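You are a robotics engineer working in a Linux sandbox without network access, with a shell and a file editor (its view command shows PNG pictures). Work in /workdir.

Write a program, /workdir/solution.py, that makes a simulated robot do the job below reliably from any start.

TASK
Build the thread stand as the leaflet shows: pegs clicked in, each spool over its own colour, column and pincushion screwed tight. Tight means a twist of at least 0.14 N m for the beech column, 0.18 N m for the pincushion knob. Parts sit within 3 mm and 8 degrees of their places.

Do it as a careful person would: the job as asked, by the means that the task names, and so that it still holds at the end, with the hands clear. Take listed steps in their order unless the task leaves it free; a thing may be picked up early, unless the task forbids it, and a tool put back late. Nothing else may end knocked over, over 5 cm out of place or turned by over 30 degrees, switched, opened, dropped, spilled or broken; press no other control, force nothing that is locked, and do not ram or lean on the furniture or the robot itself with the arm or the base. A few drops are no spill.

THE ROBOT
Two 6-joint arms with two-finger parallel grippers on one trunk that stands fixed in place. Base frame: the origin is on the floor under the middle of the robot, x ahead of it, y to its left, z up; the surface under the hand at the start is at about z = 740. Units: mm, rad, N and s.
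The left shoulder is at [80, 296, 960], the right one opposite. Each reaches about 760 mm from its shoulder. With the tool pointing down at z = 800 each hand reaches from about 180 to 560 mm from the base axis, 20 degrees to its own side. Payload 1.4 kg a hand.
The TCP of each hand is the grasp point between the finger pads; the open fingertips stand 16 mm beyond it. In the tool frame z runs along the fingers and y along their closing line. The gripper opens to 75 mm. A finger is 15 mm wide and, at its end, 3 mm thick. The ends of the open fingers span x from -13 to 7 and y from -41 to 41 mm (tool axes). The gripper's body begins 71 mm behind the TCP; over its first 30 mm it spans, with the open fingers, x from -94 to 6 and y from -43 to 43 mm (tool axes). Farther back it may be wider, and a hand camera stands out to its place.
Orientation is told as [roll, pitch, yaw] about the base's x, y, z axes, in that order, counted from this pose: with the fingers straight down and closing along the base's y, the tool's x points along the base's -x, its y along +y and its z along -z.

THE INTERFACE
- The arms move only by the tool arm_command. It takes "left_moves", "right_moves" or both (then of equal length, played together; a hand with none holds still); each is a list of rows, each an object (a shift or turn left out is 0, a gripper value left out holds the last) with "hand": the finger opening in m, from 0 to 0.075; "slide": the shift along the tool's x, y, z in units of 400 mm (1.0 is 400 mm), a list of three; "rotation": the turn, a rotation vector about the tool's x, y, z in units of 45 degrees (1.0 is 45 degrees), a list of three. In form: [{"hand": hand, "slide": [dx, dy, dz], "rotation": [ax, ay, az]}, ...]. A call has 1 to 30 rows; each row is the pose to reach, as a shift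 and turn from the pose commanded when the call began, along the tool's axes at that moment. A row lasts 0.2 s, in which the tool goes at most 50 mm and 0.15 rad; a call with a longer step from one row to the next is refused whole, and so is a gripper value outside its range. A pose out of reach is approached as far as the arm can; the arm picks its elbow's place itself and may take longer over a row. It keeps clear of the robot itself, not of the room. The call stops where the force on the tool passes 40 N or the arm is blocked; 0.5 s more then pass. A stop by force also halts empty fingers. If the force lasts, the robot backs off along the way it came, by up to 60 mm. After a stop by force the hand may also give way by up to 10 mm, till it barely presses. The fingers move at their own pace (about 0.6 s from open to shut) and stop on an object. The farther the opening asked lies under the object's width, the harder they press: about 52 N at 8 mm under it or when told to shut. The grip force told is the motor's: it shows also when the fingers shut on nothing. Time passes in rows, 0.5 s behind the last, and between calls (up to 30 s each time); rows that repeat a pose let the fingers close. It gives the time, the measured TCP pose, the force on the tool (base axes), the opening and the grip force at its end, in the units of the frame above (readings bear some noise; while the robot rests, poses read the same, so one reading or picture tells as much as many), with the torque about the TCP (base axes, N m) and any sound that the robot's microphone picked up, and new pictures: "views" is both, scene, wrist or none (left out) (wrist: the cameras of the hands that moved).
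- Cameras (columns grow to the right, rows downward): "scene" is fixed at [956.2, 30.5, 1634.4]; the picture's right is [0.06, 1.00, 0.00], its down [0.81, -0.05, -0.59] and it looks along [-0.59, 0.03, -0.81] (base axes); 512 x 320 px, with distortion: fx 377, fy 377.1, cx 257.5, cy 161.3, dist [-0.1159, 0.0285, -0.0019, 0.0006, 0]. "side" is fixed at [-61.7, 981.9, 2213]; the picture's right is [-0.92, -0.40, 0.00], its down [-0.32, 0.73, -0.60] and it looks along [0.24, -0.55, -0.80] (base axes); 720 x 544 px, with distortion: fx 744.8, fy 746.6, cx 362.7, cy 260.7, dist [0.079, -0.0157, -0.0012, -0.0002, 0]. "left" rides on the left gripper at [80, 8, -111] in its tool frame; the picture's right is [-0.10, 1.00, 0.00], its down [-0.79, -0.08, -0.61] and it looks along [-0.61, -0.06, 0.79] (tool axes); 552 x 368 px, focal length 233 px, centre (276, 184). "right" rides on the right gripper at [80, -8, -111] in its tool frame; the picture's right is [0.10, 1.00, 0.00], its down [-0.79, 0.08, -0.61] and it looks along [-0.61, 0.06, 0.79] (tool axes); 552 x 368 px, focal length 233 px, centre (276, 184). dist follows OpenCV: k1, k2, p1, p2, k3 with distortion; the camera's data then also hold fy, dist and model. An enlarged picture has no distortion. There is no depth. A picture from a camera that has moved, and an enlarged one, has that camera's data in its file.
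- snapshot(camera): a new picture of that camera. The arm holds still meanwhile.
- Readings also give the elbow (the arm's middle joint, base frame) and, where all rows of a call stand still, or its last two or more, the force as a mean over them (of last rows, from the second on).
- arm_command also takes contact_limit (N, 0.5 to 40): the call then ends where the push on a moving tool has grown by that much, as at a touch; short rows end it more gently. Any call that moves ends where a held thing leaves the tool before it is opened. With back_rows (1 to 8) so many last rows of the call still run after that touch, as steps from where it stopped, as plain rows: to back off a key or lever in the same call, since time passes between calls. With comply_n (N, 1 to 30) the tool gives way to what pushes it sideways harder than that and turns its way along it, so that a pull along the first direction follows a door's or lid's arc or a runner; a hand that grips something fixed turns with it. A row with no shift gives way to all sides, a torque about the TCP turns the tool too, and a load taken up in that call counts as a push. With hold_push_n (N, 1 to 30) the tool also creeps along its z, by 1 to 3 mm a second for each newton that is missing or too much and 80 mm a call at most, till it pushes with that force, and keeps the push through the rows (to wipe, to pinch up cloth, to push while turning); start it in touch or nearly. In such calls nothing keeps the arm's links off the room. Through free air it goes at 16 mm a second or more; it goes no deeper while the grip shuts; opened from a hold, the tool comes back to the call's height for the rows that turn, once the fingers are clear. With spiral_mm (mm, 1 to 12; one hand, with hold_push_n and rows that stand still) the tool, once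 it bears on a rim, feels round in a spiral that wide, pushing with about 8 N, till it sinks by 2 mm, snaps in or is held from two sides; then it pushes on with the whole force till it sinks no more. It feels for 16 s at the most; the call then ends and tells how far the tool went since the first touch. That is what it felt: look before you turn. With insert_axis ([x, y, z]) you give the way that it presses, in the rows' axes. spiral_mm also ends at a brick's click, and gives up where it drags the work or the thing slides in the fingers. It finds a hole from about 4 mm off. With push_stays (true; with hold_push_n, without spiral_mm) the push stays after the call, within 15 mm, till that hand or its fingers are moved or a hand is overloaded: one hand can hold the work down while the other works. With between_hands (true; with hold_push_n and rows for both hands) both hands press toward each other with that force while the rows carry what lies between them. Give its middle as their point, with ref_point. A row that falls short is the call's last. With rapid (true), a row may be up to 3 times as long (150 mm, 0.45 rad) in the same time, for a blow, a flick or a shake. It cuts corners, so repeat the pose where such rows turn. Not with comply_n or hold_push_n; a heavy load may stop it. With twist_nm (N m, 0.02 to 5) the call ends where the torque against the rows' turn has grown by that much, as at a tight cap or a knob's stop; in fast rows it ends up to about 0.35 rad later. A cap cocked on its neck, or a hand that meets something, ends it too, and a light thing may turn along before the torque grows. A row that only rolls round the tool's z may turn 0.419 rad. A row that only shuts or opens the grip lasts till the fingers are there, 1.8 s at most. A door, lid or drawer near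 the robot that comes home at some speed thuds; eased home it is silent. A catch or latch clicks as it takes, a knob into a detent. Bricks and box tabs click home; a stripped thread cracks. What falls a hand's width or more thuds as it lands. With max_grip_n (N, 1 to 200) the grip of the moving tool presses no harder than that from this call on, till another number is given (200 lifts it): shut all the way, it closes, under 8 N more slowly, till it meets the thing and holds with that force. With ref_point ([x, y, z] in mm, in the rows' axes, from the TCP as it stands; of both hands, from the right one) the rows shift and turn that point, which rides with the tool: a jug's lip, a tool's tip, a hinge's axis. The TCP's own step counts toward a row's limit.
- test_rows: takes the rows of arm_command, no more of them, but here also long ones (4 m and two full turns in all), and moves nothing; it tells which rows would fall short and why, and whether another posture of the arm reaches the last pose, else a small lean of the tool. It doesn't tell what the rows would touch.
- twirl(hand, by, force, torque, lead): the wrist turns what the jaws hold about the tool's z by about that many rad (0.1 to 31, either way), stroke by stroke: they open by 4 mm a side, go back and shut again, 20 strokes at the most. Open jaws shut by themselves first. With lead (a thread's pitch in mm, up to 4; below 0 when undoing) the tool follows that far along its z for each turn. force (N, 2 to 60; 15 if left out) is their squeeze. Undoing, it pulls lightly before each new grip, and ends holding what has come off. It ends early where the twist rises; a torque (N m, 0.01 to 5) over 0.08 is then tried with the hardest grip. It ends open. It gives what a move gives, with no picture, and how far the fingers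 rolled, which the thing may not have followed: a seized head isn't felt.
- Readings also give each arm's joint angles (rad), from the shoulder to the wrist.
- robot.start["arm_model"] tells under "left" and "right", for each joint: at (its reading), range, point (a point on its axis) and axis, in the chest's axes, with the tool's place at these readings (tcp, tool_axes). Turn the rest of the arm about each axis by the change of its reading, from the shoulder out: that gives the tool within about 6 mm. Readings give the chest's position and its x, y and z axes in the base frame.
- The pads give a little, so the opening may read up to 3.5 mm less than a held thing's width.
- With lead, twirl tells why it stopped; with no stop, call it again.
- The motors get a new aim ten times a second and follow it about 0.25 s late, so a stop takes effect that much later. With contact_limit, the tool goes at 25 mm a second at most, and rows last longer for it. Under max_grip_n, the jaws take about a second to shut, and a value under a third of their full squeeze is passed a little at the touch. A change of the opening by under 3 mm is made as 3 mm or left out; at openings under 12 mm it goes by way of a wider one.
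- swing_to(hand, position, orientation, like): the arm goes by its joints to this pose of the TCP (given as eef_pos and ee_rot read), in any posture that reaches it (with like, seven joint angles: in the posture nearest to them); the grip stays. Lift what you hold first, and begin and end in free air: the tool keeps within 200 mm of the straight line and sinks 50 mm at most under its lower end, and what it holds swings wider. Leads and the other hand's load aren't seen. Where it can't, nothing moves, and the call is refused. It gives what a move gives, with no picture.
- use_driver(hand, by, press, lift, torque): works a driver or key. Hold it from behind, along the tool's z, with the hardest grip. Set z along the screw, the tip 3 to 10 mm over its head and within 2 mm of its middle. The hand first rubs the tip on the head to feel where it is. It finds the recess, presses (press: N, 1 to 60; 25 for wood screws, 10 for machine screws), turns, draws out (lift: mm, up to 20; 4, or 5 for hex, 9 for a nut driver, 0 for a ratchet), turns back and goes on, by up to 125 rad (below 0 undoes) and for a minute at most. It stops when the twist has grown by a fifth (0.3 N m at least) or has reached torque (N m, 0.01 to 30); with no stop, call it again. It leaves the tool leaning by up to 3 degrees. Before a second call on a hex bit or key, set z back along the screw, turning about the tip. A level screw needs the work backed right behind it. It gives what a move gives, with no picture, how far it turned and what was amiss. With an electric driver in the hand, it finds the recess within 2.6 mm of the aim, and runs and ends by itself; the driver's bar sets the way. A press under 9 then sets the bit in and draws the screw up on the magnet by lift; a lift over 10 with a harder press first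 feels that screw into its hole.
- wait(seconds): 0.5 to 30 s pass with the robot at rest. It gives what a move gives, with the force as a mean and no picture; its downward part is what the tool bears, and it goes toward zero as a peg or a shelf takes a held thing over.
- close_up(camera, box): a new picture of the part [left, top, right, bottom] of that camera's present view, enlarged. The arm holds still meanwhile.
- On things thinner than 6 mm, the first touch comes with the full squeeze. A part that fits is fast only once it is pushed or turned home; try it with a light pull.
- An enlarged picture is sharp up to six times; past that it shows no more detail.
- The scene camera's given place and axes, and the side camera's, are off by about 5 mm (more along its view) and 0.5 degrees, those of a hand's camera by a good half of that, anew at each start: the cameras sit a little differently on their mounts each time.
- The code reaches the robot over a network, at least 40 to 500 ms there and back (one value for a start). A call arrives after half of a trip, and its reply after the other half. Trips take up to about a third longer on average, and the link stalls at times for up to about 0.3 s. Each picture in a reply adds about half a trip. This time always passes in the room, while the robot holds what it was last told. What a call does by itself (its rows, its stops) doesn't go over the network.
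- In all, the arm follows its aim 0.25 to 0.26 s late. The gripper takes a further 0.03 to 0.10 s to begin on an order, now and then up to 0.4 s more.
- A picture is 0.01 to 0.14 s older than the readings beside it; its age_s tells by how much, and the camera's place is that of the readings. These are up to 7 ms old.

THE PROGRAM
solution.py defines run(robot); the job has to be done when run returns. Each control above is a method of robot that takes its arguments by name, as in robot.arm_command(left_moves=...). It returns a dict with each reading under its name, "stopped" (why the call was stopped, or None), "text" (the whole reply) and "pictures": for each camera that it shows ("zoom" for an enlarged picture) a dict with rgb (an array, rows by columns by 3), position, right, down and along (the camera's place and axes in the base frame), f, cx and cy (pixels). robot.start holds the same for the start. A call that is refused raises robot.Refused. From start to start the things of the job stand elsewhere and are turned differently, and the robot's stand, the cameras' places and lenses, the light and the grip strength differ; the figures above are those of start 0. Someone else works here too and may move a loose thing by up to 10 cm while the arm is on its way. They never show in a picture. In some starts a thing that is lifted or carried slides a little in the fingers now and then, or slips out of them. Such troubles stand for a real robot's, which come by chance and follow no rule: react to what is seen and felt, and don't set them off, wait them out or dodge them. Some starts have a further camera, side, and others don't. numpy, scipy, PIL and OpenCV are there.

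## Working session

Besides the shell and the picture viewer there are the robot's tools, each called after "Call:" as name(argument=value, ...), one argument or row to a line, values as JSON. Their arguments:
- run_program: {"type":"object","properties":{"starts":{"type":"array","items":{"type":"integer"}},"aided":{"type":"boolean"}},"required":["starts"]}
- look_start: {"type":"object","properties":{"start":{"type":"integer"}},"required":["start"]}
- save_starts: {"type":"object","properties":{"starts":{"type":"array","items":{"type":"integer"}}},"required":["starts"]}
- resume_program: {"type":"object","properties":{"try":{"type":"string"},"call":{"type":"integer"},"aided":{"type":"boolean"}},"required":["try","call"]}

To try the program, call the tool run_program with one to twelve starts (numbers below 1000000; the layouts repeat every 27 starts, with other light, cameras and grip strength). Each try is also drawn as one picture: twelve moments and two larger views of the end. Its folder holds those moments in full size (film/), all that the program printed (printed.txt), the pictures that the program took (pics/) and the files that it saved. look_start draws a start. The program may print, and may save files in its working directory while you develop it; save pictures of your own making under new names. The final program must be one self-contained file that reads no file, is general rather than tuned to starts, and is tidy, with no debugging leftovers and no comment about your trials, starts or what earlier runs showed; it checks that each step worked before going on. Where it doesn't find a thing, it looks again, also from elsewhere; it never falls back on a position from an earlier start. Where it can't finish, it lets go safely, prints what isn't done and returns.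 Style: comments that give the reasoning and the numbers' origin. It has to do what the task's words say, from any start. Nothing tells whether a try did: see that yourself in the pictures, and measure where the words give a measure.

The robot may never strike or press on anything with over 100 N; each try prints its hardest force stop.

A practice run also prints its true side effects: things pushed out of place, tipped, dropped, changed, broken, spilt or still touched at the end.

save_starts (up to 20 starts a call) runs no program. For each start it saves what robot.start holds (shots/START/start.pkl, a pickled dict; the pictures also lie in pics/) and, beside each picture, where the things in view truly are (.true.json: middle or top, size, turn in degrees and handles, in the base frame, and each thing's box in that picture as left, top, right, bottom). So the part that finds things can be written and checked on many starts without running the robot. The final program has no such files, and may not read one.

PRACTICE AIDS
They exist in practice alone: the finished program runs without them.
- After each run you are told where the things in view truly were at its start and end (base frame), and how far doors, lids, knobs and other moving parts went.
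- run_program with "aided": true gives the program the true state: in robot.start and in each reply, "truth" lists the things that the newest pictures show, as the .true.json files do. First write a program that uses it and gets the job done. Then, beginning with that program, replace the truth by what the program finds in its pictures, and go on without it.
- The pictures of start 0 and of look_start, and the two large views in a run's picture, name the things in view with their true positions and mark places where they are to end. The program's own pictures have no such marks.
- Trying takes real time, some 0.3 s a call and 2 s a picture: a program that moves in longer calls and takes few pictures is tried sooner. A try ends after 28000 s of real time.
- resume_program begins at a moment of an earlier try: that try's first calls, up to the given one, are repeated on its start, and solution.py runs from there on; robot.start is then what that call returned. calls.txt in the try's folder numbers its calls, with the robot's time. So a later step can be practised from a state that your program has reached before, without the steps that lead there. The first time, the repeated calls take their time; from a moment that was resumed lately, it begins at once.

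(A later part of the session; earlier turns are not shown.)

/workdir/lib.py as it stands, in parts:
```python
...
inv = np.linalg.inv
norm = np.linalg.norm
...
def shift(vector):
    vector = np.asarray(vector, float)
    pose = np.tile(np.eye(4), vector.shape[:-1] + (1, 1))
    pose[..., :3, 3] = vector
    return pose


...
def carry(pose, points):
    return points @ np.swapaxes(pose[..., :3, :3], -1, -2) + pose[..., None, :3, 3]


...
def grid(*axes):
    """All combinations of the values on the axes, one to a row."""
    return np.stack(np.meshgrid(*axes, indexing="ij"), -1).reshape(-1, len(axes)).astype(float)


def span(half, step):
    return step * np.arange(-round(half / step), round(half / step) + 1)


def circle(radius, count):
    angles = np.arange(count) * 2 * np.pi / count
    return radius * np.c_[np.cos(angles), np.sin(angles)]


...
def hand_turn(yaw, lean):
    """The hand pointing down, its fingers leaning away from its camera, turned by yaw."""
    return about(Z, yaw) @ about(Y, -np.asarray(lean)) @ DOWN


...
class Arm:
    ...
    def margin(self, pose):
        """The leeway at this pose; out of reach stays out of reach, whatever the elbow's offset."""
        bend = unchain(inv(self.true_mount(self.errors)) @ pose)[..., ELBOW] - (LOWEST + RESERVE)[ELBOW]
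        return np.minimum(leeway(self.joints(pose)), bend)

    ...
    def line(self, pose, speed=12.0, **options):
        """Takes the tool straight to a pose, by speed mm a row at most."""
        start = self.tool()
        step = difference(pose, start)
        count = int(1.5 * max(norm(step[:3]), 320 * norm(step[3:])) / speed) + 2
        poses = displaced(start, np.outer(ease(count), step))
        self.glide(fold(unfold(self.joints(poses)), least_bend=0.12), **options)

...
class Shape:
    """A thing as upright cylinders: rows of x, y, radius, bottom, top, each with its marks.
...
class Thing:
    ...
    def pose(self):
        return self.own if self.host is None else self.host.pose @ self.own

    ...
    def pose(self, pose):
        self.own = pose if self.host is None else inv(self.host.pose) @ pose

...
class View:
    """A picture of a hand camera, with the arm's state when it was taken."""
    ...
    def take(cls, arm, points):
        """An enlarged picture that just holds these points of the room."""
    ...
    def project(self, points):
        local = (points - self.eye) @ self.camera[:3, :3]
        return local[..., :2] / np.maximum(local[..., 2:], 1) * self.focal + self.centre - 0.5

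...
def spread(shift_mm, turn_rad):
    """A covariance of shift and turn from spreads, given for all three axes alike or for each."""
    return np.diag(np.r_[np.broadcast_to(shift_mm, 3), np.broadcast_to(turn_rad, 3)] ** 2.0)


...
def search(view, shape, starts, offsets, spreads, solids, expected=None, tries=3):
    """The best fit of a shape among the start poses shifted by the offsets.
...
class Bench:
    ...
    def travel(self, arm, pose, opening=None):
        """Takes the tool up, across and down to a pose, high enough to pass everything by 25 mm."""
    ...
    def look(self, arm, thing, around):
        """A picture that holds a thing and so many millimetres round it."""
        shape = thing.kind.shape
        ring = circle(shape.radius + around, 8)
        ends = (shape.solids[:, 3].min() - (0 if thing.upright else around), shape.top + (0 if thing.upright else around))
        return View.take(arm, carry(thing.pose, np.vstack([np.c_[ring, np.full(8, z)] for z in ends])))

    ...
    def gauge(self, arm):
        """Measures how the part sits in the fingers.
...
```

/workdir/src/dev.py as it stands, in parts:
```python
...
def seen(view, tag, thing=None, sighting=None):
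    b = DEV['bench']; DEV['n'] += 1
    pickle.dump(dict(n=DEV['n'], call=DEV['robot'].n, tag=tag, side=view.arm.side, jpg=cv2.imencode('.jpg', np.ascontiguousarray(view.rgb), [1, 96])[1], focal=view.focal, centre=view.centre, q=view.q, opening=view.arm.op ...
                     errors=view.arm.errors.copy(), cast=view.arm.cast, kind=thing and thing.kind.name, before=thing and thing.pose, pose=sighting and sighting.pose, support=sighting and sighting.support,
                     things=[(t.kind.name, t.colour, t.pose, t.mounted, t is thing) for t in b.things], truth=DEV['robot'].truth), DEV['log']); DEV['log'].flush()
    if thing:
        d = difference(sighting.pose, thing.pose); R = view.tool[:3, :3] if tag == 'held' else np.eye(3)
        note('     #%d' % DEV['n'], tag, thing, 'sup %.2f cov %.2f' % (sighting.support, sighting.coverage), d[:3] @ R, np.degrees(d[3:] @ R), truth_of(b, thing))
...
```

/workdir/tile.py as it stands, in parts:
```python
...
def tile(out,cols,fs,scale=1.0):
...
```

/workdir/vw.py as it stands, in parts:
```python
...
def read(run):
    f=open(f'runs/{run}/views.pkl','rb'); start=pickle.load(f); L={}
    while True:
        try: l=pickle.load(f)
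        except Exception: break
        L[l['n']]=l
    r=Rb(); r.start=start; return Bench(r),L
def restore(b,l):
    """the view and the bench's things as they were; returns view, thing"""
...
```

```bash
cd /workdir && cat src/p8*.py src/p9*.py
```

```text
# ---------------------------------------------------------------------------------------- taking and leaving

def shut(arm, kind):
    """Closes the fingers, and tells whether they have a part of this kind between them."""
    arm.relax(0)
    note("   shut", kind.name, arm.opening)  #dev
    return abs(arm.opening + 1.3 - kind.width) < 2.2          # the pads give by 1.3 mm


def over(pose, thing):
    """The tool's pose straight above this one at which the fingertips are clear of a thing."""
    lowest = carry(pose, finger_points(thing.kind.width))[:, 2].min()
    return shift(max(thing.solids()[:, 4].max() + 14 - lowest, 0) * Z) @ pose


def leave(arm, part):
    """Opens the fingers round a part and draws them up."""
    arm.relax(part.kind.width + RELEASE_PLAY)
    if arm.held:
        arm.held = None
        part.attach(None)
    arm.line(over(arm.pose, part))


def miss(bench, thing):
    """A part isn't where it was thought to be: forgets it and searches for it."""
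    print(f"The {thing} isn't where it was expected; looking for it.")
    bench.things.remove(thing)
    hunt(bench, thing.kind, thing.colour, thing.middle)
    raise Setback(f"the {thing} has turned up elsewhere")


def pick(bench, hold):
    """Takes a loose part. It is sighted from just above, and once more between the open fingers."""
    arm, thing, kind = hold.arm, hold.thing, hold.thing.kind
    bench.use(arm)
    for attempt in range(4):
        own, cost = rate_picks(bench, arm, thing, hold.lean)
        cost += bool(attempt) * norm(difference(thing.pose @ own, arm.pose)[:, 3:], axis=1)
        if np.isinf(cost.min()):
            raise Setback(f"the {thing} can't be taken as planned")
        grip = own[cost.argmin()]
        step = difference(over(thing.pose @ grip, thing), arm.pose)
        if attempt and norm(step[:2]) < 6 and norm(step[3:]) < 0.12:
            break
        bench.travel(arm, over(thing.pose @ grip, thing), kind.width + PICK_PLAY)
        if not bench.spot(arm, thing, 20):
            miss(bench, thing)
    arm.line(thing.pose @ grip, 9)
    note("   down", err(arm, thing.pose @ grip))  #dev
    if not bench.spot(arm, thing, 4):
        arm.line(over(arm.pose, thing))
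        miss(bench, thing)
    arm.aim(pad(hold.lean), carry(thing.pose @ grip, pad(hold.lean)[None])[0], 2.0, leeway=2.0)
    note("   aimed", err(arm, thing.pose @ grip))  #dev
    if not shut(arm, kind):
        thing.failed.append(arm.pose[:3, 1])
        arm.relax(kind.width + PICK_PLAY)
        arm.line(over(arm.pose, thing))
        raise Setback(f"the fingers didn't get the {thing}")
    if thing.upright and kind not in (PEG, BOBBIN):           # those two may stand on holders
        bench.vacant.append((thing.place, kind.shape.radius))
    # The fingers draw the part into their middle, and square to them.
    grasp = upended(kind, inv(arm.pose) @ thing.pose)
    grasp = about(np.cross(Y, grasp[:3, 2]), grasp[1, 2]) @ grasp
    grasp[1, 3] = 0
    arm.held, thing.host, thing.own, thing.slots, thing.failed = thing, arm, grasp, None, []
    arm.line(shift(30 * Z) @ arm.pose, 8)


def set_down(bench, arm, place):
    """Stands the held part on a vacant place."""
    part = arm.held
    tools, cost = rate_rests(bench, arm, part.kind, part.own, place)
    if np.isinf(cost.min()):
        raise Setback(f"the {part} can't be set down")
    bench.use(arm)
    bench.travel(arm, shift(30 * Z) @ tools[cost.argmin()])
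    arm.line(tools[cost.argmin()], 6, free=False)
    arm.lower(4)
    leave(arm, part)
    part.pose = shift(place) @ about(Z, yaw_of(part.pose))
    if not bench.spot(arm, part, 25):
        miss(bench, part)


# ---------------------------------------------------------------------------------------- putting parts on

def watch_base(bench, arm, radius=10.0):
    """Measures the base from where the hand is. If it has been moved, finds it, and the step is planned anew."""
    if not bench.spot_base(arm, radius):
        print("The base isn't where it was expected; looking for it.")
        withdraw(bench, arm)
        find_base(bench, arm)
        raise Setback("the base has been found again")


def sight_mouth(bench, arm, seat):
    """Where a seat's mouth is, as this hand's camera sees it now.

    Pegs and shelf have play, so a seat on one of them is measured on that part itself.
    """
    watch_base(bench, arm)
    if seat.host.kind in (PEG, SHELF) and bench.inspect(arm, seat.host) is None:
        seat.under.done = False
        withdraw(bench, arm)
        find_base(bench, arm)
        raise Setback(f"the {seat.host} doesn't show in its place")
    return carry(seat.pose, seat.kind.lead * Z[None])[0]


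def hover(arm, mouth, height):
    """The tool's pose that has the held part upright and ready to be lowered onto a mouth."""
    return arm.poised(shift(mouth) @ about(Z, yaw_of(arm.held.pose)) @ inv(arm.held.own), height)


def line_up(bench, arm, seat, offset):
    """Brings the held part, upright, about 7 mm over the mouth of its seat. Returns where the mouth is."""
    part = arm.held
    for _ in range(8):
        bench.gauge(arm)
        foot = part.own[:3, 3]
        mouth = sight_mouth(bench, arm, seat) + arm.pose[:3, :2] @ offset * (1, 1, 0)
        q = arm.solve(foot, mouth)
        aside = 260 * norm((q - arm.q)[[PITCH, YAW]])
        note("   line_up aside %.1f tilt %.1f height %.1f" % (aside, np.degrees(tilt_of(arm.tool(q) @ part.own)), part.place[2] - mouth[2]))  #dev
        if aside > 6 or tilt_of(arm.tool(q) @ part.own) > 0.035 or not 3 < part.place[2] - mouth[2] < 13:
            arm.line(hover(arm, mouth, 8), 6)
            continue
        arm.aim(foot, mouth, 0.5, height=7, leeway=3.5)
        note("   aimed", 260 * (arm.solve(foot, mouth) - arm.q)[[PITCH, YAW]])  #dev
        if aside < 2.5:
            return mouth
    raise Setback(f"the {part} can't be lined up with its seat")


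def enter(arm, mouth):
    """Lowers the held part onto a mouth and coaxes it in with 4 N. Tells whether it has sunk in."""
    part = arm.held
    arm.lower(part.place[2] - mouth[2] + 5)
    note("   lowered", part.place - mouth, arm.force)  #dev
    if mouth[2] - part.place[2] < 3.5:
        arm.press(4, part.own[:3, 3], wiggle=1.0)
        note("   coaxed", part.place - mouth, arm.force)  #dev
    return mouth[2] - part.place[2] > 3.5


def click_in(bench, arm, seat, mouth):
    """Presses a peg harder and harder till its catch is heard to snap, or its collar is seen to be down.

    Its catch stops it 3 mm into the socket, which is too little to tell it from a peg on the rim.
    """
    peg = arm.held
    for force in (9, 14, 19, 24, 28, 31):
        arm.press(force, peg.own[:3, 3])
        note("   pressed", force, peg.place - mouth, arm.force, "snap" in arm.heard)  #dev
        if "snap" in arm.heard or "click" in arm.heard:
            return True
        if norm((peg.place - mouth)[:2]) > 6:        # it is on the rim, and swings in the fingers
            break
    arm.relax()
    bench.gauge(arm)
    depth = sight_mouth(bench, arm, seat) - peg.place
    note("   no snap", depth)  #dev
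    return depth[2] > 7.5 and norm(depth[:2]) < 3


def slide_on(arm, seat):
    """Takes a part that has found its pin down along it, to just above its seat."""
    part = arm.held
    goal = shift([*part.place[:2], seat.pose[2, 3] + seat.kind.drop - 1]) @ about(Z, yaw_of(part.pose))
    goal[:2, 3] = (goal[:2, 3] + seat.pose[:2, 3]) / 2
    if part.place[2] > goal[2, 3] + 2:
        arm.line(goal @ inv(part.own), 6, free=False)
    note("   slid", part.place - seat.pose[:3, 3], arm.force)  #dev
    if part.place[2] > goal[2, 3] + 4:
        arm.press(4, part.own[:3, 3], wiggle=1.0)
        note("   coaxed", part.place - seat.pose[:3, 3], arm.force)  #dev


def put(bench, arm, seat):
    """Puts the held part on its seat and lets go of it."""
    part, kind = arm.held, seat.kind
    bench.use(arm)
    bench.gauge(arm)
    tools, cost = rate_places(bench, arm, kind, part.own, seat.pose)
    if np.isinf(cost.min()):
        raise Setback(f"the {part} can't be put on as it is held")
    bench.travel(arm, arm.poised(shift(kind.lead * Z) @ tools[cost.argmin()], 20))
    # The camera is least sure along its line of sight, so further tries feel along the tool's x first.
    for offset in ((0, 0), (0, 0), (1.5, 0), (-1.5, 0), (0, 1.3), (0, -1.3), (3, 0), (-3, 0)):
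        mouth, arm.heard = line_up(bench, arm, seat, offset), ""
        if enter(arm, mouth) or kind is PEG:
            watch_base(bench, arm)
            if kind is not PEG or click_in(bench, arm, seat, mouth):
                break
        note("   MISSED", offset)  #dev
        arm.line(shift(15 * Z) @ arm.pose, 6, free=False)
    else:
        raise Setback(f"the {part} doesn't go on")
    if kind is not PEG:
        slide_on(arm, seat)
    yaw = yaw_of(inv(seat.pose) @ part.pose)
    seat.part, arm.held, part.host, part.own, part.home = part, None, seat.host, seat.own @ about(Z, yaw), seat.own
    leave(arm, part)


def excess(bench, arm, seat):
    """How far a part stands above its seat. If it shows there from no side, the seat is open again."""
    part, heights = seat.part, []
    for yaw, high in ((None, 8), (0.8, seat.kind.lead), (-0.8, seat.kind.lead)):
        if yaw:
            bench.face(arm, part.middle, 230, yaw, 0.4)
        watch_base(bench, arm, 15)
        height = bench.inspect(arm, part, high)
        note("   excess", height)  #dev
        if height is not None:
            heights.append(height)
            if height < HOME:
                break
    if not heights:
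        seat.part = None
        miss(bench, part)
    return heights[-1]


def reach_for(bench, arm, part, lean, yaw):
    """Takes the open fingers down round a mounted part."""
    bench.use(arm)
    bench.travel(arm, over(shift(part.place) @ grips(part.kind, lean, yaw), part), part.kind.width + RELEASE_PLAY)
    for _ in range(2):
        watch_base(bench, arm, 15)
        goal = shift(part.place + part.kind.drop / 2 * Z) @ grips(part.kind, lean, yaw)
        if norm(difference(goal, arm.pose)[:2]) < 4:
            break
        arm.line(over(goal, part))
    arm.line(goal, 9)


def press_home(bench, seat):
    """Takes a part that has stuck on its way down, and presses it on."""
    part = seat.part
    arm, lean, first, last = best_stroke(bench, part)
    reach_for(bench, arm, part, lean, (first + last) / 2)
    if shut(arm, part.kind):
        arm.press(25 if part.kind is PEG else 8, pad(lean), wiggle=1.0)
    leave(arm, part)


# ---------------------------------------------------------------------------------------- turning

def turning(bench, part, push, piece):
    """Turns a mounted part clockwise, stroke after stroke, pressing it down. Yields the arm after each piece."""
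    kind = part.kind
    arm, lean, first, last = best_stroke(bench, part)
    note("   strokes", arm.side, np.degrees([lean, first, last]))  #dev
    count = max(1, round((first - last) / piece))
    piece = (first - last) / count
    reach_for(bench, arm, part, lean, first)
    while shut(arm, kind):
        axis, start = shift(part.place), arm.pose
        for done in range(count):
            angles = -piece * (done + ease(int(piece / 0.09) + 2))
            arm.bear_along(arm.joints(axis @ about(Z, angles) @ inv(axis) @ start), push, pad(lean))
            note("   piece", done, err(arm, axis @ about(Z, angles[-1]) @ inv(axis) @ start), state(arm))  #dev
            yield arm, piece
        arm.relax(kind.width + RELEASE_PLAY)
        watch_base(bench, arm, 20)
        yaws = last + (first - last) * ease(int((first - last) / 0.09) + 2)
        arm.glide(arm.joints(shift(part.place + kind.drop / 2 * Z) @ grips(kind, lean, yaws)))
    raise Setback(f"the fingers didn't get the {part}")


def screw(bench, seat):
    """Screws a part down till the twist is well past what counts as tight."""
    part, turned, idle = seat.part, 0.0, []
    for arm, piece in turning(bench, part, 7.0, 0.5):
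        turned += piece
        twist = arm.moment[2] - np.median(idle or [0.15])
        if twist > 1.6 * part.kind.twist or turned > 60:
            break
        idle.append(arm.moment[2])
    note("   screwed", turned, twist, "crack" in arm.heard)  #dev
    leave(arm, part)
    if turned > 60:
        raise Setback(f"the {part} doesn't get tight")


def turn_base(bench, column, angle):
    """Turns the base clockwise by its column, which only tightens that further."""
    for arm, piece in turning(bench, column, 0.0, 0.3):
        bench.base.pose, bench.base.slots = bench.base.pose @ about(Z, -piece), None
        angle -= piece
        if angle < piece / 2:
            break
    leave(arm, column)
    watch_base(bench, arm, 25)


def withdraw(bench, arm):
    """Takes a hand, with what it holds, straight up till it is higher than the stand."""
    if arm.gripping and not arm.held:
        arm.relax(arm.opening + RELEASE_PLAY)
    lowest = carry(arm.pose, bench.bulk(arm, arm.WIDEST))[:, 2].min()
    if lowest < bench.top + 15:
        arm.line(shift((bench.top + 20 - lowest) * Z) @ arm.pose, free=False)


# ---------------------------------------------------------------------------------------- the job

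EASY = 5.0          # a transfer that costs more than this is worth turning the base for
PATIENCE = 14       # the steps that may pass without a part being finished


def leaflet(bench):
    """All seats in the leaflet's order. The heights are those of the faces that the parts come to rest on."""
    column = Seat(COLUMN, bench.base, 3.1 * Z)
    pegs = [Seat(PEG, bench.base, socket + 2.6 * Z) for socket in SOCKETS]
    spools = [Seat(SPOOL, peg, 17.2 * Z, colour) for peg, colour in zip(pegs, bench.discs or HUES)]
    shelf = Seat(SHELF, column, 70 * Z)
    bobbins = [Seat(BOBBIN, shelf, pin + 6.9 * Z) for pin in SHELF_PINS]
    return [column, *pegs, *spools, shelf, *bobbins, Seat(CUSHION, column, 92 * Z)]


def helpful_turn(bench, seats, options, present):
    """The least turn of the base that makes a seat easy, or else the one that helps most; None if none helps."""
    pose, best = bench.base.pose, (present - 2, None)
    for angle in np.arange(0.3, 2 * np.pi, 0.3):
        bench.base.pose = pose @ about(Z, -angle)
        found = transfers(bench, seats, options)
        if found and found[0][0] < best[0] - 0.3:
            best = (found[0][0], angle)
        if best[1] and best[0] < EASY - 2:
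            break
    bench.base.pose = pose
    return best[1]


def vacancies(bench, thing):
    """The places where a part can stand."""
    radius, solids = thing.kind.shape.radius, bench.solids(thing)
    return [place for place, size in bench.vacant
            if size > radius - 6 and gap(place[None] + 5 * Z, solids) > radius + 10
            and (thing.host or not thing.upright or norm(place - thing.place) > 30)]


def stop_over(bench, seats, options):
    """Stands a part that can't go straight to its seat on the vacant place from which it goes on best."""
    ways = []
    for thing in {hold.thing for hold in options}:
        for place in vacancies(bench, thing):
            cost, hold = cheapest([hold for hold in options if hold.thing is thing],
                                  lambda hold: rate_rests(bench, hold.arm, thing.kind, hold.grasp, place))
            if hold:
                onward = transfers(bench, seats, holds(bench, [Thing(thing.kind, shift(place), thing.colour)]))
                ways.append((cost + (onward[0][0] if onward else 20), hold, place))
    if not ways:
        raise Setback(f"no way is found to bring the {seats[0]} to its place")
    _, hold, place = min(ways, key=lambda way: way[0])
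    note("stop over", hold.thing, hold.arm.side, hold.lean, place)  #dev
    if not hold.arm.held:
        pick(bench, hold)
        bench.gauge(hold.arm)
    set_down(bench, hold.arm, place)


def finish(bench, seat):
    """Makes sure that a part which has been put on is home, and tight if it is screwed."""
    if seat.kind.twist:
        screw(bench, seat)
    if excess(bench, bench.working, seat) >= HOME:
        if seat.kind.twist:
            raise Setback(f"the {seat} is tight but not down")
        press_home(bench, seat)
    else:
        seat.done = True
        print(f"The {seat} is on.")


def advance(bench, seats):
    """Takes one step towards filling the open seats of the kind that comes first."""
    kind = next(seat.kind for seat in seats if not seat.done)
    seats = [seat for seat in seats if seat.kind is kind and not seat.done]
    for seat in seats:
        if seat.part:
            return finish(bench, seat)
    things = [thing for thing in bench.things if any(seat.takes(thing) for seat in seats)]
    if not things:
        return hunt(bench, kind, seats[0].colour)
    options = holds(bench, things)
    # A part that has to be held at more than 45 degrees is first stood up; a peg can't stand.
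    direct = [hold for hold in options if kind is PEG or hold.grasp[2, 2] < -0.7]
    found = transfers(bench, seats, direct)
    note("PLAN", kind.name, now(), [(round(cost, 1), hold.arm.side, hold.lean and round(np.degrees(hold.lean))) for cost, hold, _ in found])  #dev
    easy = [one for one in found if one[0] < EASY]
    if direct and not easy and kind in (PEG, SPOOL):
        angle = helpful_turn(bench, seats, direct, found[0][0] if found else np.inf)
        if angle:
            note("turn base", angle)  #dev
            return turn_base(bench, next(thing for thing in bench.things if thing.kind is COLUMN), angle)
    if not found:
        return stop_over(bench, seats, options)
    _, hold, seat = easy[-1] if easy else found[0]        # the hardest first, while it has few neighbours
    if not hold.arm.held:
        pick(bench, hold)
    put(bench, hold.arm, seat)


def recover(bench):
    """After a setback: takes the working hand up into free air, and searches for what it has lost."""
    arm = bench.working
    if arm is None:
        return
    arm.relax()
    lost = arm.held if arm.held and arm.opening < arm.held.kind.width / 2 else None
    if lost:
        lost.attach(None)
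        arm.held = None
    withdraw(bench, arm)
    if lost:
        miss(bench, lost)


def persist(bench, step, finished):
    """Repeats a step, with a recovery after each setback, till finished() holds. Tells whether it came to that."""
    patience, shaken = PATIENCE, False
    while patience > 0 and not finished():
        try:
            if shaken:
                shaken = False
                recover(bench)
            step()
            patience -= 1
        except (Setback, bench.Refused) as setback:
            print(f"Setback: {setback}.")
            note("SETBACK", setback, now())  #dev
            patience, shaken = patience - getattr(setback, "weight", 1), True
    return finished()


def clear_away(bench):
    """Sets down what is still held and takes both hands away from the stand."""
    for arm in sorted(bench.arms, key=lambda arm: arm is not bench.working):
        withdraw(bench, arm)
        if arm.held:
            places = vacancies(bench, arm.held) or [place for place, _ in bench.vacant]
            set_down(bench, arm, min(places, key=lambda place: rate_rests(bench, arm, arm.held.kind, arm.held.own, place)[1].min()))
        bench.park(arm)
    bench.clear = True


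def run(robot):
    robot = spy(robot)  #dev
    bench = Bench(robot)
    watch(bench)  #dev
    ready = persist(bench, lambda: survey(bench), lambda: bench.surveyed)
    seats = leaflet(bench)
    for count in range(1, len(seats) + 1):
        ready = ready and persist(bench, lambda: advance(bench, seats), lambda: sum(seat.done for seat in seats) >= count)
        ready = ready and not enough(bench, seats)  #dev
    persist(bench, lambda: clear_away(bench), lambda: bench.clear)
    left = [str(seat) for seat in seats if not seat.done]
    print("Not done: " + ", ".join(left) + "." if left else "The thread stand is built.")
    note("END", now())  #dev
```

```bash
cd /workdir && cat src/dev.py src/x_touch.py build.py ed.py && cat g9.py && ls runs | tail -20
```

```text
# ---- dev hooks
import pickle, time
np.set_printoptions(linewidth=200, suppress=True, precision=1)
DEV = {}
class Spy:
    """logs every call's text (without the readings) to texts.txt"""
    def __init__(s, robot):
        s.r = robot; s.start = robot.start; s.Refused = robot.Refused; s.n = 0; s.t0 = time.time(); s.f = open('texts.txt', 'w'); s.truth = robot.start.get('truth') or []; s.last = robot.start
    def __getattr__(s, name):
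        def call(**kw):
            s.n += 1
            if s.last['clock'] > CAP or time.time() - s.t0 > 1.7 * CAP: raise Cap()
            r = getattr(s.r, name)(**kw)
            if r.get('truth'): s.truth = r['truth']
            if 'clock' in r: s.last = r
            keep = [l for l in r['text'].split('\n') if not l.startswith(('left_', 'right_', 'chest', 'clock')) and 'allow a turn' not in l and 'of its own' not in l]
            rows = [len(v) for k, v in kw.items() if k.endswith('moves')]
            s.f.write(f"{s.n} {time.time()-s.t0:.1f} {name} {rows} t={r.get('clock')} {r.get('stopped')} | {' | '.join(keep)}\n"); s.f.flush()
            for l in keep:
                if 'heard' in l or 'stopped' in l: note('      !!', s.n, l[:200])
            return r
        return call
_note = open('notes.txt', 'w')
def note(*a): print(*a, file=_note, flush=True)
def spy(robot):
    DEV['robot'] = Spy(robot); DEV['log'] = open('views.pkl', 'wb'); DEV['n'] = 0
    pickle.dump(dict(robot.start), DEV['log'])
    return DEV['robot']
def watch(bench): DEV['bench'] = bench
def now(): return 'call %d t=%.0f real %.0f' % (DEV['robot'].n, DEV['robot'].last['clock'], time.time() - DEV['robot'].t0)
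STOP_AFTER = None
def enough(bench, seats): return STOP_AFTER is not None and sum(s.done for s in seats) >= STOP_AFTER
NAMES = dict(base='base', column='column', peg='peg', spool='cotton', shelf='shelf', bobbin='pink', pincushion='cushion')
def truth_of(bench, thing):
    T = [t for t in DEV['robot'].truth if NAMES[thing.kind.name] in t['name']]
    if not T: return ''
    t = min(T, key=lambda t: norm(np.array(t['centre']) - thing.middle - DEV.get('frame', 0)))
    if thing.kind is BASE: DEV['frame'] = np.array(t['centre']) - thing.place * (1, 1, 0) - 760 * Z
    return 'T(%d %d %d y%d t%d)' % (*t['centre'], t['yaw'], t['tilt'])
def seen(view, tag, thing=None, sighting=None):
    b = DEV['bench']; DEV['n'] += 1
    pickle.dump(dict(n=DEV['n'], call=DEV['robot'].n, tag=tag, side=view.arm.side, jpg=cv2.imencode('.jpg', np.ascontiguousarray(view.rgb), [1, 96])[1], focal=view.focal, centre=view.centre, q=view.q, opening=view.arm.opening,
                     errors=view.arm.errors.copy(), cast=view.arm.cast, kind=thing and thing.kind.name, before=thing and thing.pose, pose=sighting and sighting.pose, support=sighting and sighting.support,
                     things=[(t.kind.name, t.colour, t.pose, t.mounted, t is thing) for t in b.things], truth=DEV['robot'].truth), DEV['log']); DEV['log'].flush()
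    if thing:
        d = difference(sighting.pose, thing.pose); R = view.tool[:3, :3] if tag == 'held' else np.eye(3)
        note('     #%d' % DEV['n'], tag, thing, 'sup %.2f cov %.2f' % (sighting.support, sighting.coverage), d[:3] @ R, np.degrees(d[3:] @ R), truth_of(b, thing))
def err(arm, pose):
    e = difference(arm.tool(), pose); return f'{e[:3]} {np.degrees(e[3:])}'
def state(arm): return f'z {arm.tool()[2,3]:.1f} F {arm.force} Mz {arm.moment[2]:.2f} w {arm.opening} lag {((arm.command-arm.q)*1e3).round().astype(int) if arm.command is not None else None}'

CAP = 2700
class Cap(BaseException): pass
_run = run
def run(robot):
    try: _run(robot)
    except Cap: note('CAP', now()); print('CAP')
def setup(robot):
    robot = spy(robot); bench = Bench(robot); watch(bench); arm = bench.arms[0]
    calibrate(bench, arm); T = robot.start['truth']
    off = bench.base.place - [t for t in T if 'base' in t['name']][0]['centre']
    for t in T:
        for name, kind in (('peg', PEG), ('column', COLUMN), ('shelf', SHELF)):
            if name in t['name']: bench.things.append(Thing(kind, shift([*(t['centre'] + off)[:2], kind.foot])))
    bench.leaflet = bench.base.place[0] + 190; bench.floor = TRAY + 60
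    seats = [s for s in leaflet(bench) if s.kind is PEG]
    options = [h for h in holds(bench, [t for t in bench.things if t.kind is PEG]) if h.arm is arm]
    _, hold, seat = transfers(bench, seats, options)[0]
    pick(bench, hold); bench.gauge(arm)
    return robot, bench, arm, seat, hold

def approach(bench, arm, seat):
    tools, cost = rate_places(bench, arm, PEG, arm.held.own, seat.pose)
    bench.travel(arm, arm.poised(shift(PEG.lead * Z) @ tools[cost.argmin()], 20))

def measure(bench, arm, seat):
    bench.gauge(arm); mouth = sight_mouth(bench, arm, seat)
    R = about(Z, np.arctan2(arm.pose[1, 0], arm.pose[0, 0]))[:3, :3]
    e = arm.held.place - mouth; ray = arm.held.place - (arm.pose @ arm.true_lens(arm.errors))[:3, 3]
    return e @ R, (e - ray * (e[2] + 0.4) / ray[2]) @ R, R

def urge(arm, foot, forces, down):
    """rows of lateral forces in the room"""
    q = arm.q; slope = (arm.locate(foot, q + 1e-5 * np.eye(6)) - arm.locate(foot, q)) / 1e-5
    base = q + arm.bearing(down, foot, q) + arm.lags[0] * np.eye(6)[SHOULDER]; rows = []
    for F in forces:
        tau = slope @ F / 1000 * (0, 0, 0, 1, 1, 0)
        rows.append(base + tau / arm.STIFFNESS + np.where(tau > 0, arm.lags[0], arm.lags[1]) * np.clip(tau / (0.3 * abs(tau).max() + 1e-9), -1, 1))
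    arm.play([base, *rows, base, base])

def run(robot):
    robot, bench, arm, seat, hold = setup(robot); peg = arm.held; rng = np.random.default_rng(int(bench.base.place[0]))
    approach(bench, arm, seat); out = open('touch.txt', 'w'); f = lambda v: ' '.join('%.2f' % x for x in v)
    for trial in range(36):
        try:
            offset = rng.uniform(-1.6, 1.6, 2); arm.heard = ''
            mouth = line_up(bench, arm, seat, offset)
            m0, _, R = measure(bench, arm, seat); mouth = carry(seat.pose, PEG.lead * Z[None])[0]
            foot = peg.own[:3, 3]; arc = arm.locate(foot, arm.q + 1e-3 * np.eye(6)[SHOULDER]) - peg.place
            land = m0 - (arc @ R) * m0[2] / arc[2]
            arm.lower(peg.place[2] - mouth[2] + 5); r1 = (peg.place - mouth) @ R
            m1, c1, R = measure(bench, arm, seat); mouth = carry(seat.pose, PEG.lead * Z[None])[0]
            way = trial % 3
            if way == 0: arm.press(4, foot, wiggle=1.0)
            if way == 1:
                a = np.arange(24) * np.pi / 3; urge(arm, foot, np.c_[np.cos(a), np.sin(a), 0 * a] * np.linspace(0.5, 2.5, 24)[:, None], 2.5)
            if way == 2:
                d = -(R @ c1) * (1, 1, 0); urge(arm, foot, np.outer(np.linspace(0.2, 2.5, 12), d / norm(d)), 2.5)
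            r2 = (peg.place - mouth) @ R
            m2, c2, R = measure(bench, arm, seat)
            print(trial, way, DEV['n'], f(offset), f(land[:2]), f(r1), f(m1), f(c1[:2]), f(r2), f(m2), f(c2[:2]), file=out, flush=True)
            if 'snap' in arm.heard: break
            arm.relax(); arm.line(shift(12 * Z) @ arm.pose, 6, free=False)
        except Setback as e:
            note('SETBACK', e); recover(bench); approach(bench, arm, seat)
    print('lean', hold.lean)
import sys,glob
src=''.join(open(f).read() for f in sorted(glob.glob('/workdir/src/p[0-9]*.py')))
clean=''.join(l for l in src.splitlines(True) if not l.rstrip().endswith('#dev'))
open('/workdir/lib.py','w').write(clean)
if len(sys.argv)==1: src=clean
for n in sys.argv[1:]: src+='\n\n'+open(f'/workdir/src/{n}.py').read()
open('/workdir/solution.py','w').write(src)
compile(src,'solution.py','exec')
def sub(f,a,b):
    import glob
    f=glob.glob(f'/workdir/src/{f}*.py')[0]; s=open(f).read(); assert s.count(a)==1,(f,a,s.count(a)); open(f,'w').write(s.replace(a,b))
def between(f,a,b,new):
    import glob
    f=glob.glob(f'/workdir/src/{f}*.py')[0]; s=open(f).read(); i=s.index(a); j=s.index(b,i+1) if b else len(s); open(f,'w').write(s[:i]+new+s[j:])
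from vw import *
# rectify held views onto the peg's plane of symmetry is not possible edge-on, so draw rings at several heights
ims=[]
for run,k in (('021_start1',60),('021_start1',85),('022_start12',7),('022_start12',6)):
    b,L=read(run); l=L[k]; v,t=restore(b,l); P=l['pose']; sc=14*norm(P[:3,3]-v.eye)/v.focal
    e=carry(inv(P),v.eye[None])[0]; print(k,l['tag'],'angle',np.degrees(np.arctan2(norm(e[:2]),e[2]-10)).round(1))
    im=cv2.resize(np.clip(255*(v.rgb[...,::-1]/255.)**0.7,0,255).astype(np.uint8),None,fx=sc,fy=sc,interpolation=cv2.INTER_CUBIC)
    for r,z,c in ((9,9.65,(0,255,0)),(9,17.2,(0,255,0)),(3,0,(0,0,255)),(4,1,(0,0,255)),(4,17.2,(255,0,0))):
        for w in v.project(carry(P,np.c_[circle(r,int(r*5)),np.full(int(r*5),z)])): cv2.circle(im,tuple(np.round((w+.5)*sc-.5).astype(int)),1,c,-1)
    x,y=((v.project(carry(P,10*Z[None]))[0]+.5)*sc).astype(int); im=np.pad(im,((300,300),(300,300),(0,0)))
    ims.append(im[y+300-250:y+300+220,x+300-175:x+300+175])
tile('v/m.png',4,ims)
020_start1
020_start2
020_start3
020_start4
020_start5
021_start1
021_start10
021_start12
021_start18
021_start2
021_start3
021_start4
021_start5
021_start6
021_start7
021_start8
021_start9
022_start12
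022_start5
022_start7
```

View /workdir/start0/pics/000_scene.png

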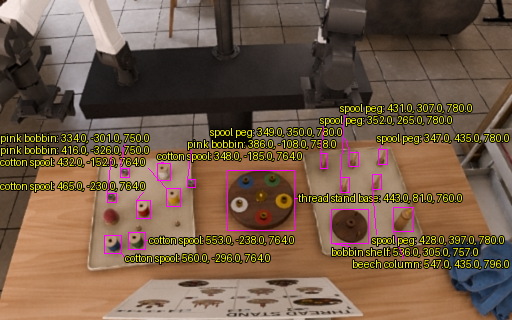

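```bash
cd /workdir && python3 - <<'E'
s=open('src/x_touch.py').read()
setup=s[:s.index('def approach')]
open('src/x_side.py','w').write(setup+'''
def run(robot):
    robot, bench, arm, seat, hold = setup(robot); peg = arm.held; other = bench.arms[1]
    bench.travel(arm, shift([400, 120, 980]) @ hand_turn(0, 0)); bench.gauge(arm)
    target = peg.place + 20 * Z
    opts = grid(np.arange(0.6, 1.7, 0.1), np.arange(1.0, 1.4, 0.05))
    tools = shift(target) @ hand_turn(opts[:, 0], opts[:, 1]) @ shift(-270 * bench.SIGHT - other.lens[:3, 3])
    cost = abs(opts[:, 0] - 1.57) + 3 * abs(opts[:, 1] - 1.27); cost[other.margin(tools) < 0.03] = np.inf
    k = cost.argmin(); print(opts[k], cost[k], tools[k][:3, 3])
    bench.travel(other, tools[k], 75)
    for yaw in (opts[k, 0] - np.pi / 2, 0.8, opts[k, 0]):
        bench.travel(arm, shift([400, 120, 980]) @ hand_turn(yaw, 0)); bench.gauge(arm)
        view = bench.look(other, peg, 4); seen(view, 'side')
        view = View.take(other, peg.place + 25 * Z + 60 * grid(*[(-1, 1)] * 3)); seen(view, 'side')
''')
E
python3 build.py dev x_side; cat vw.py
```

```text
"""vw.py RUN n n ... : draws logged views with the fitted model (green) and the expected one (red)"""
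import sys,pickle
from off import *
KINDS={k.name:k for k in (BASE,*PARTS)}
def read(run):
    f=open(f'runs/{run}/views.pkl','rb'); start=pickle.load(f); L={}
    while True:
        try: l=pickle.load(f)
        except Exception: break
        L[l['n']]=l
    r=Rb(); r.start=start; return Bench(r),L
def restore(b,l):
    """the view and the bench's things as they were; returns view, thing"""
    a=b.arms[l['side']=='right']; a.q,a.opening,a.cast=l['q'],l['opening'],l['cast']; b.calibration.state[a.slots]=l['errors']
    b.things=[]; it=None
    for name,colour,pose,mounted,this in l['things']:
        t=Thing(KINDS[name],pose,colour)
        if name=='base': b.base=t
        if mounted: t.attach(b.base)
        b.things.append(t)
        if this: it=t
    return View(a,cv2.imdecode(l['jpg'],1),l['focal'],l['centre']),it
def picture(b,l,marks=True):
    v,t=restore(b,l); im=v.rgb[...,::-1].copy()
    if l['kind'] and marks:
        sh=KINDS[l['kind']].shape
        if l['tag']!='find': draw(v,sh,l['before'],im,(0,0,255))
        draw(v,sh,l['pose'],im)
    cv2.putText(im,'%d %s %s %s'%(l['n'],l['tag'],l['kind'],l['support'] and round(l['support'],2)),(4,16),0,.55,(0,255,255),1)
    return im
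if __name__=='__main__':
    ims=[]; marks='-r' not in sys.argv
    for a in sys.argv[1:]:
        if 'start' in a: b,L=read(a)
        elif a[0]!='-': ims.append(picture(b,L[int(a)],marks))
    tile('v/m.png',min(3,len(ims)) if len(ims)!=4 else 2,ims); print(ims[0].shape)
```

Call:
run_program(
  starts=[12],
  aided=true,
)

```text
start 12: the program ran to its end; ended at 88 s after 41 calls; force stops 0; side effects: sew peg is still touched; picture: runs/023_start12/film.png
truly, at the start (base frame, mm): thread stand base middle [321.0, -3.0, 760.0], turned -36.0 degrees; cotton spool middle [280.0, -239.0, 764.0], turned -87.0 degrees; cotton spool middle [325.0, -196.0, 764.0], turned -28.0 degrees; cotton spool middle [380.0, -353.0, 764.0], turned -167.0 degrees; cotton spool middle [471.0, -300.0, 764.0], turned -60.0 degrees; cotton spool middle [319.0, -359.0, 764.0], turned 41.0 degrees; bobbin shelf middle [479.0, 259.0, 757.0], turned -70.0 degrees; pink bobbin middle [209.0, -212.0, 750.0], turned 175.0 degrees; pink bobbin middle [339.0, -299.0, 750.0], turned -127.0 degrees; pink bobbin middle [373.0, -247.0, 750.0], turned -168.0 degrees; beech column middle [493.0, 389.0, 796.0], turned -90.0 degrees; spool peg middle [293.0, 393.0, 780.0], turned -90.0 degrees; spool peg middle [294.0, 308.0, 780.0], turned -90.0 degrees; spool peg middle [294.0, 223.0, 780.0], turned -90.0 degrees; spool peg middle [373.0, 353.0, 780.0], turned -90.0 degrees; spool peg middle [374.0, 263.0, 780.0], turned -90.0 degrees
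truly, at the end (base frame, mm): thread stand base middle [321.0, -3.0, 760.0], turned -36.0 degrees; cotton spool middle [280.0, -239.0, 764.0], turned -87.0 degrees; cotton spool middle [325.0, -196.0, 764.0], turned -28.0 degrees; cotton spool middle [380.0, -353.0, 764.0], turned -167.0 degrees; cotton spool middle [471.0, -300.0, 764.0], turned -60.0 degrees; cotton spool middle [319.0, -359.0, 764.0], turned 41.0 degrees; bobbin shelf middle [479.0, 259.0, 757.0], turned -70.0 degrees; pink bobbin middle [209.0, -212.0, 750.0], turned 175.0 degrees; pink bobbin middle [339.0, -299.0, 750.0], turned -127.0 degrees; pink bobbin middle [373.0, -247.0, 750.0], turned -168.0 degrees; beech column middle [493.0, 389.0, 796.0], turned -90.0 degrees; spool peg middle [293.0, 393.0, 780.0], turned -90.0 degrees; spool peg middle [419.0, 121.0, 979.0], turned 2.0 degrees; spool peg middle [294.0, 223.0, 780.0], turned -90.0 degrees; spool peg middle [373.0, 353.0, 780.0], turned -90.0 degrees; spool peg middle [374.0, 263.0, 780.0], turned -90.0 degrees
[1.6 1.3] 0.08999999999999897 [ 401.4  -21.5 1011.4]
```

```bash
cd /workdir && grep -v "base base" runs/023_start12/notes.txt | cut -c1-150; python3 - <<'E'
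from vw import *
b,L=read('023_start12'); print([(k,l['tag']) for k,l in L.items()])
ims=[]
for k,l in L.items():
    if l['tag']=='side':
        im=cv2.imdecode(l['jpg'],1)[...,::-1]; ims.append(np.ascontiguousarray(im)); print(im.shape,l['focal'])
tile('v/m.png',2,ims)
E
```

```text
     #1 find base sup 0.82 cov 0.97 [-96.5 -32.2  13.2] [-4.2 -2.7 19.3] T(321 -3 760 y-36 t0)
   orient [17. 73. 98. 99. 71.]
      new slots base True
   fingers left 0.95 [[ 0.3 -1.7  0.4]]
   fingers left 0.96 [[ 0.1 -0.  -0. ]]
   fingers left 0.96 [[ 0.  -0.  -0.1]]
     #5 spot peg sup 0.71 cov 1.00 [ 1.1  1.2 -1.5] [ 0.2 -0.1 -0.1] T(294 308 780 y-90 t0)
      new slots peg True
   down [-1.4  0.5 -0.5] [ 0.1  0.2 -0.2]
     #6 spot peg sup 0.80 cov 1.00 [ 0.3  0.3 -0.6] [ 0.3 -0.2 -0. ] T(294 308 780 y-90 t0)
   aimed [-1.5  0.1 -0.2] [ 0.2  0.2 -0.1]
   shut peg 6.7
     #7 held peg sup 0.83 cov 0.39 [-0.2 -0.2 -0.2] [ 0.  -0.5  0.2] T(295 308 811 y-90 t1)
     #8 held peg sup 0.68 cov 0.39 [0. 0. 0.] [0. 0. 0.] T(419 120 980 y-89 t1)
     #9 held peg sup 0.66 cov 0.39 [0. 0. 0.] [0. 0. 0.] T(418 121 977 y-88 t0)
     #12 held peg sup 0.60 cov 0.39 [0. 0. 0.] [ 0. -0.  0.] T(419 122 973 y-43 t0)
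     #15 held peg sup 0.72 cov 0.39 [ 0.1 -0.   0.1] [ 0.   0.2 -0.2] T(419 121 979 y2 t1)
[(1, 'find'), (2, 'base'), (3, 'base'), (4, 'base'), (5, 'spot'), (6, 'spot'), (7, 'held'), (8, 'held'), (9, 'held'), (10, 'side'), (11, 'side'), (12, 'held'), (13, 'side'), (14, 'side'), (15, 'held'), (16, 'side'), (17, 'side')]
(368, 552, 3) 1299.4
(368, 552, 3) 532.7
(368, 552, 3) 1299.4
(368, 552, 3) 532.7
(368, 552, 3) 1312.7
(368, 552, 3) 542.8
```

View /workdir/v/m.png

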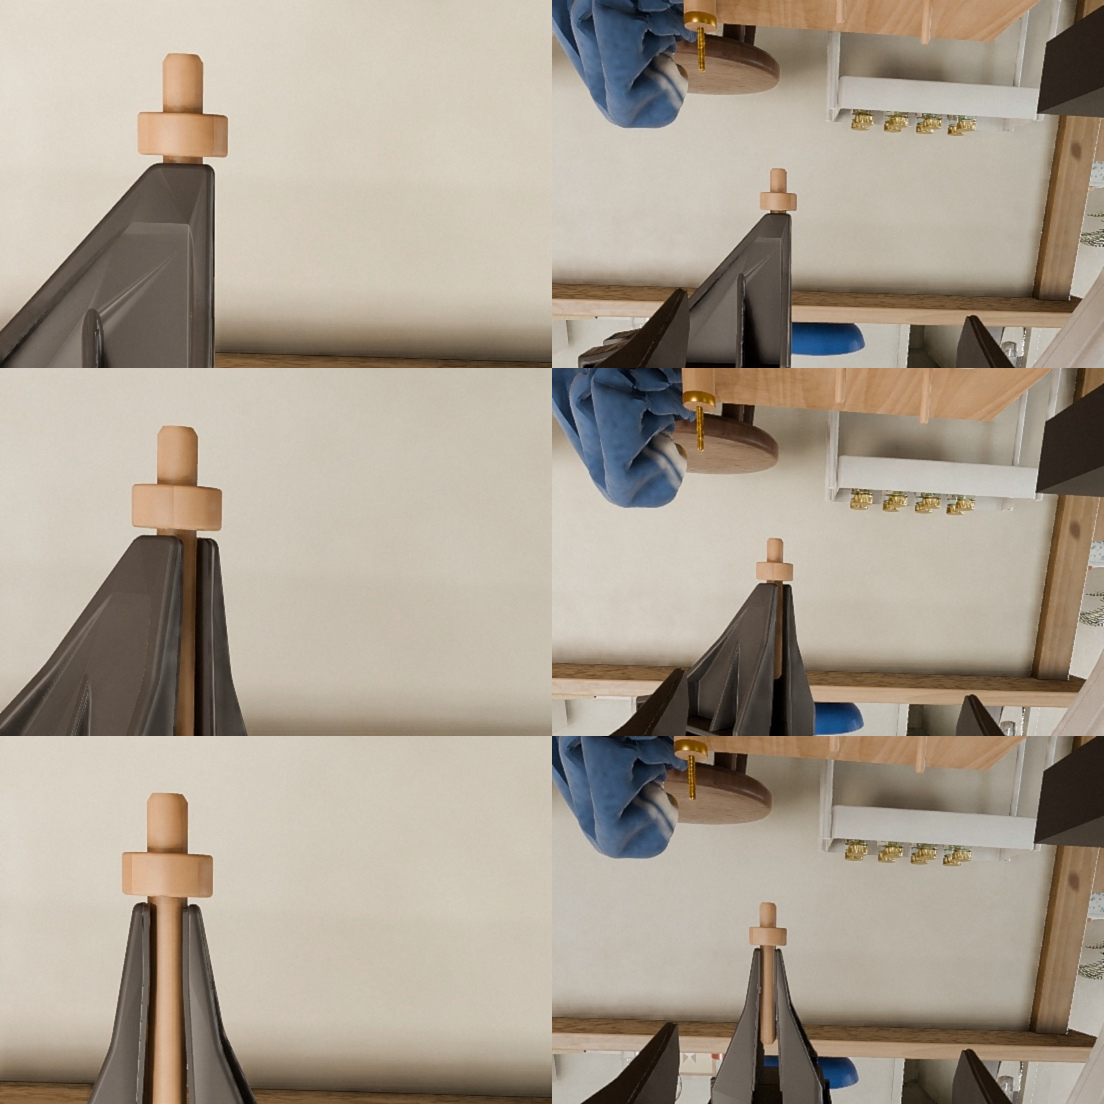

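```bash
cd /workdir && cat > g10.py <<'E'
from vw import *
b,L=read('023_start12'); ims=[]
for k,kk in ((16,15),(17,15),(10,9)):
    v,_=restore(b,L[k]); P=L[kk]['pose']
    sh=Shape((4,1,12,'s'),(9,12,20.7,'bts'),(4,20.7,63,'s' if k>10 else ''))
    v.faces=[]
    s=search(v,sh,[P],grid(span(30,1),[0],span(30,1)),spread(30,0.1),None); print(s.support,s.pose[:3,3]-P[:3,3],norm(s.pose[:3,3]-v.eye), carry(inv(s.pose),v.eye[None]))
    P=s.pose; e=carry(inv(P),v.eye[None])[0]; u=np.cross(e,Z); u/=norm(u); S=12
    a,z=np.meshgrid(np.arange(-16,16,1/S),np.arange(74,-4,-1/S)); pts=a[...,None]*u+z[...,None]*Z
    px=v.project(carry(P,pts.reshape(-1,3))).reshape(*a.shape,2).astype(np.float32)
    im=cv2.remap(v.rgb[...,::-1].copy(),px,None,cv2.INTER_CUBIC)
    for zz in range(-2,74,2):
        y=int((74-zz)*S); cv2.line(im,(0,y),(60 if zz%10==0 else 40,y),(255,0,0),1)
        if zz%10==0: cv2.putText(im,str(zz),(2,y-2),0,.5,(255,0,0))
        for x in (-9,-4,0,4,9): cv2.circle(im,(int((16+x)*S),y),1,(0,160,0),-1)
    ims.append(im)
tile('v/m.png',3,ims)
E
python3 g10.py
```

```text
0.47445210600779447 [23.07 24.12  9.55] 298.1799784941176 [[-297.1    16.44   19.3 ]]
0.5800617611348863 [22.58 23.04  9.46] 297.0828828035474 [[-296.37   15.75   13.24]]
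0.6616520132540372 [19.54 28.01  8.98] 299.4427219240405 [[ -14.06 -298.43   20.15]]
```

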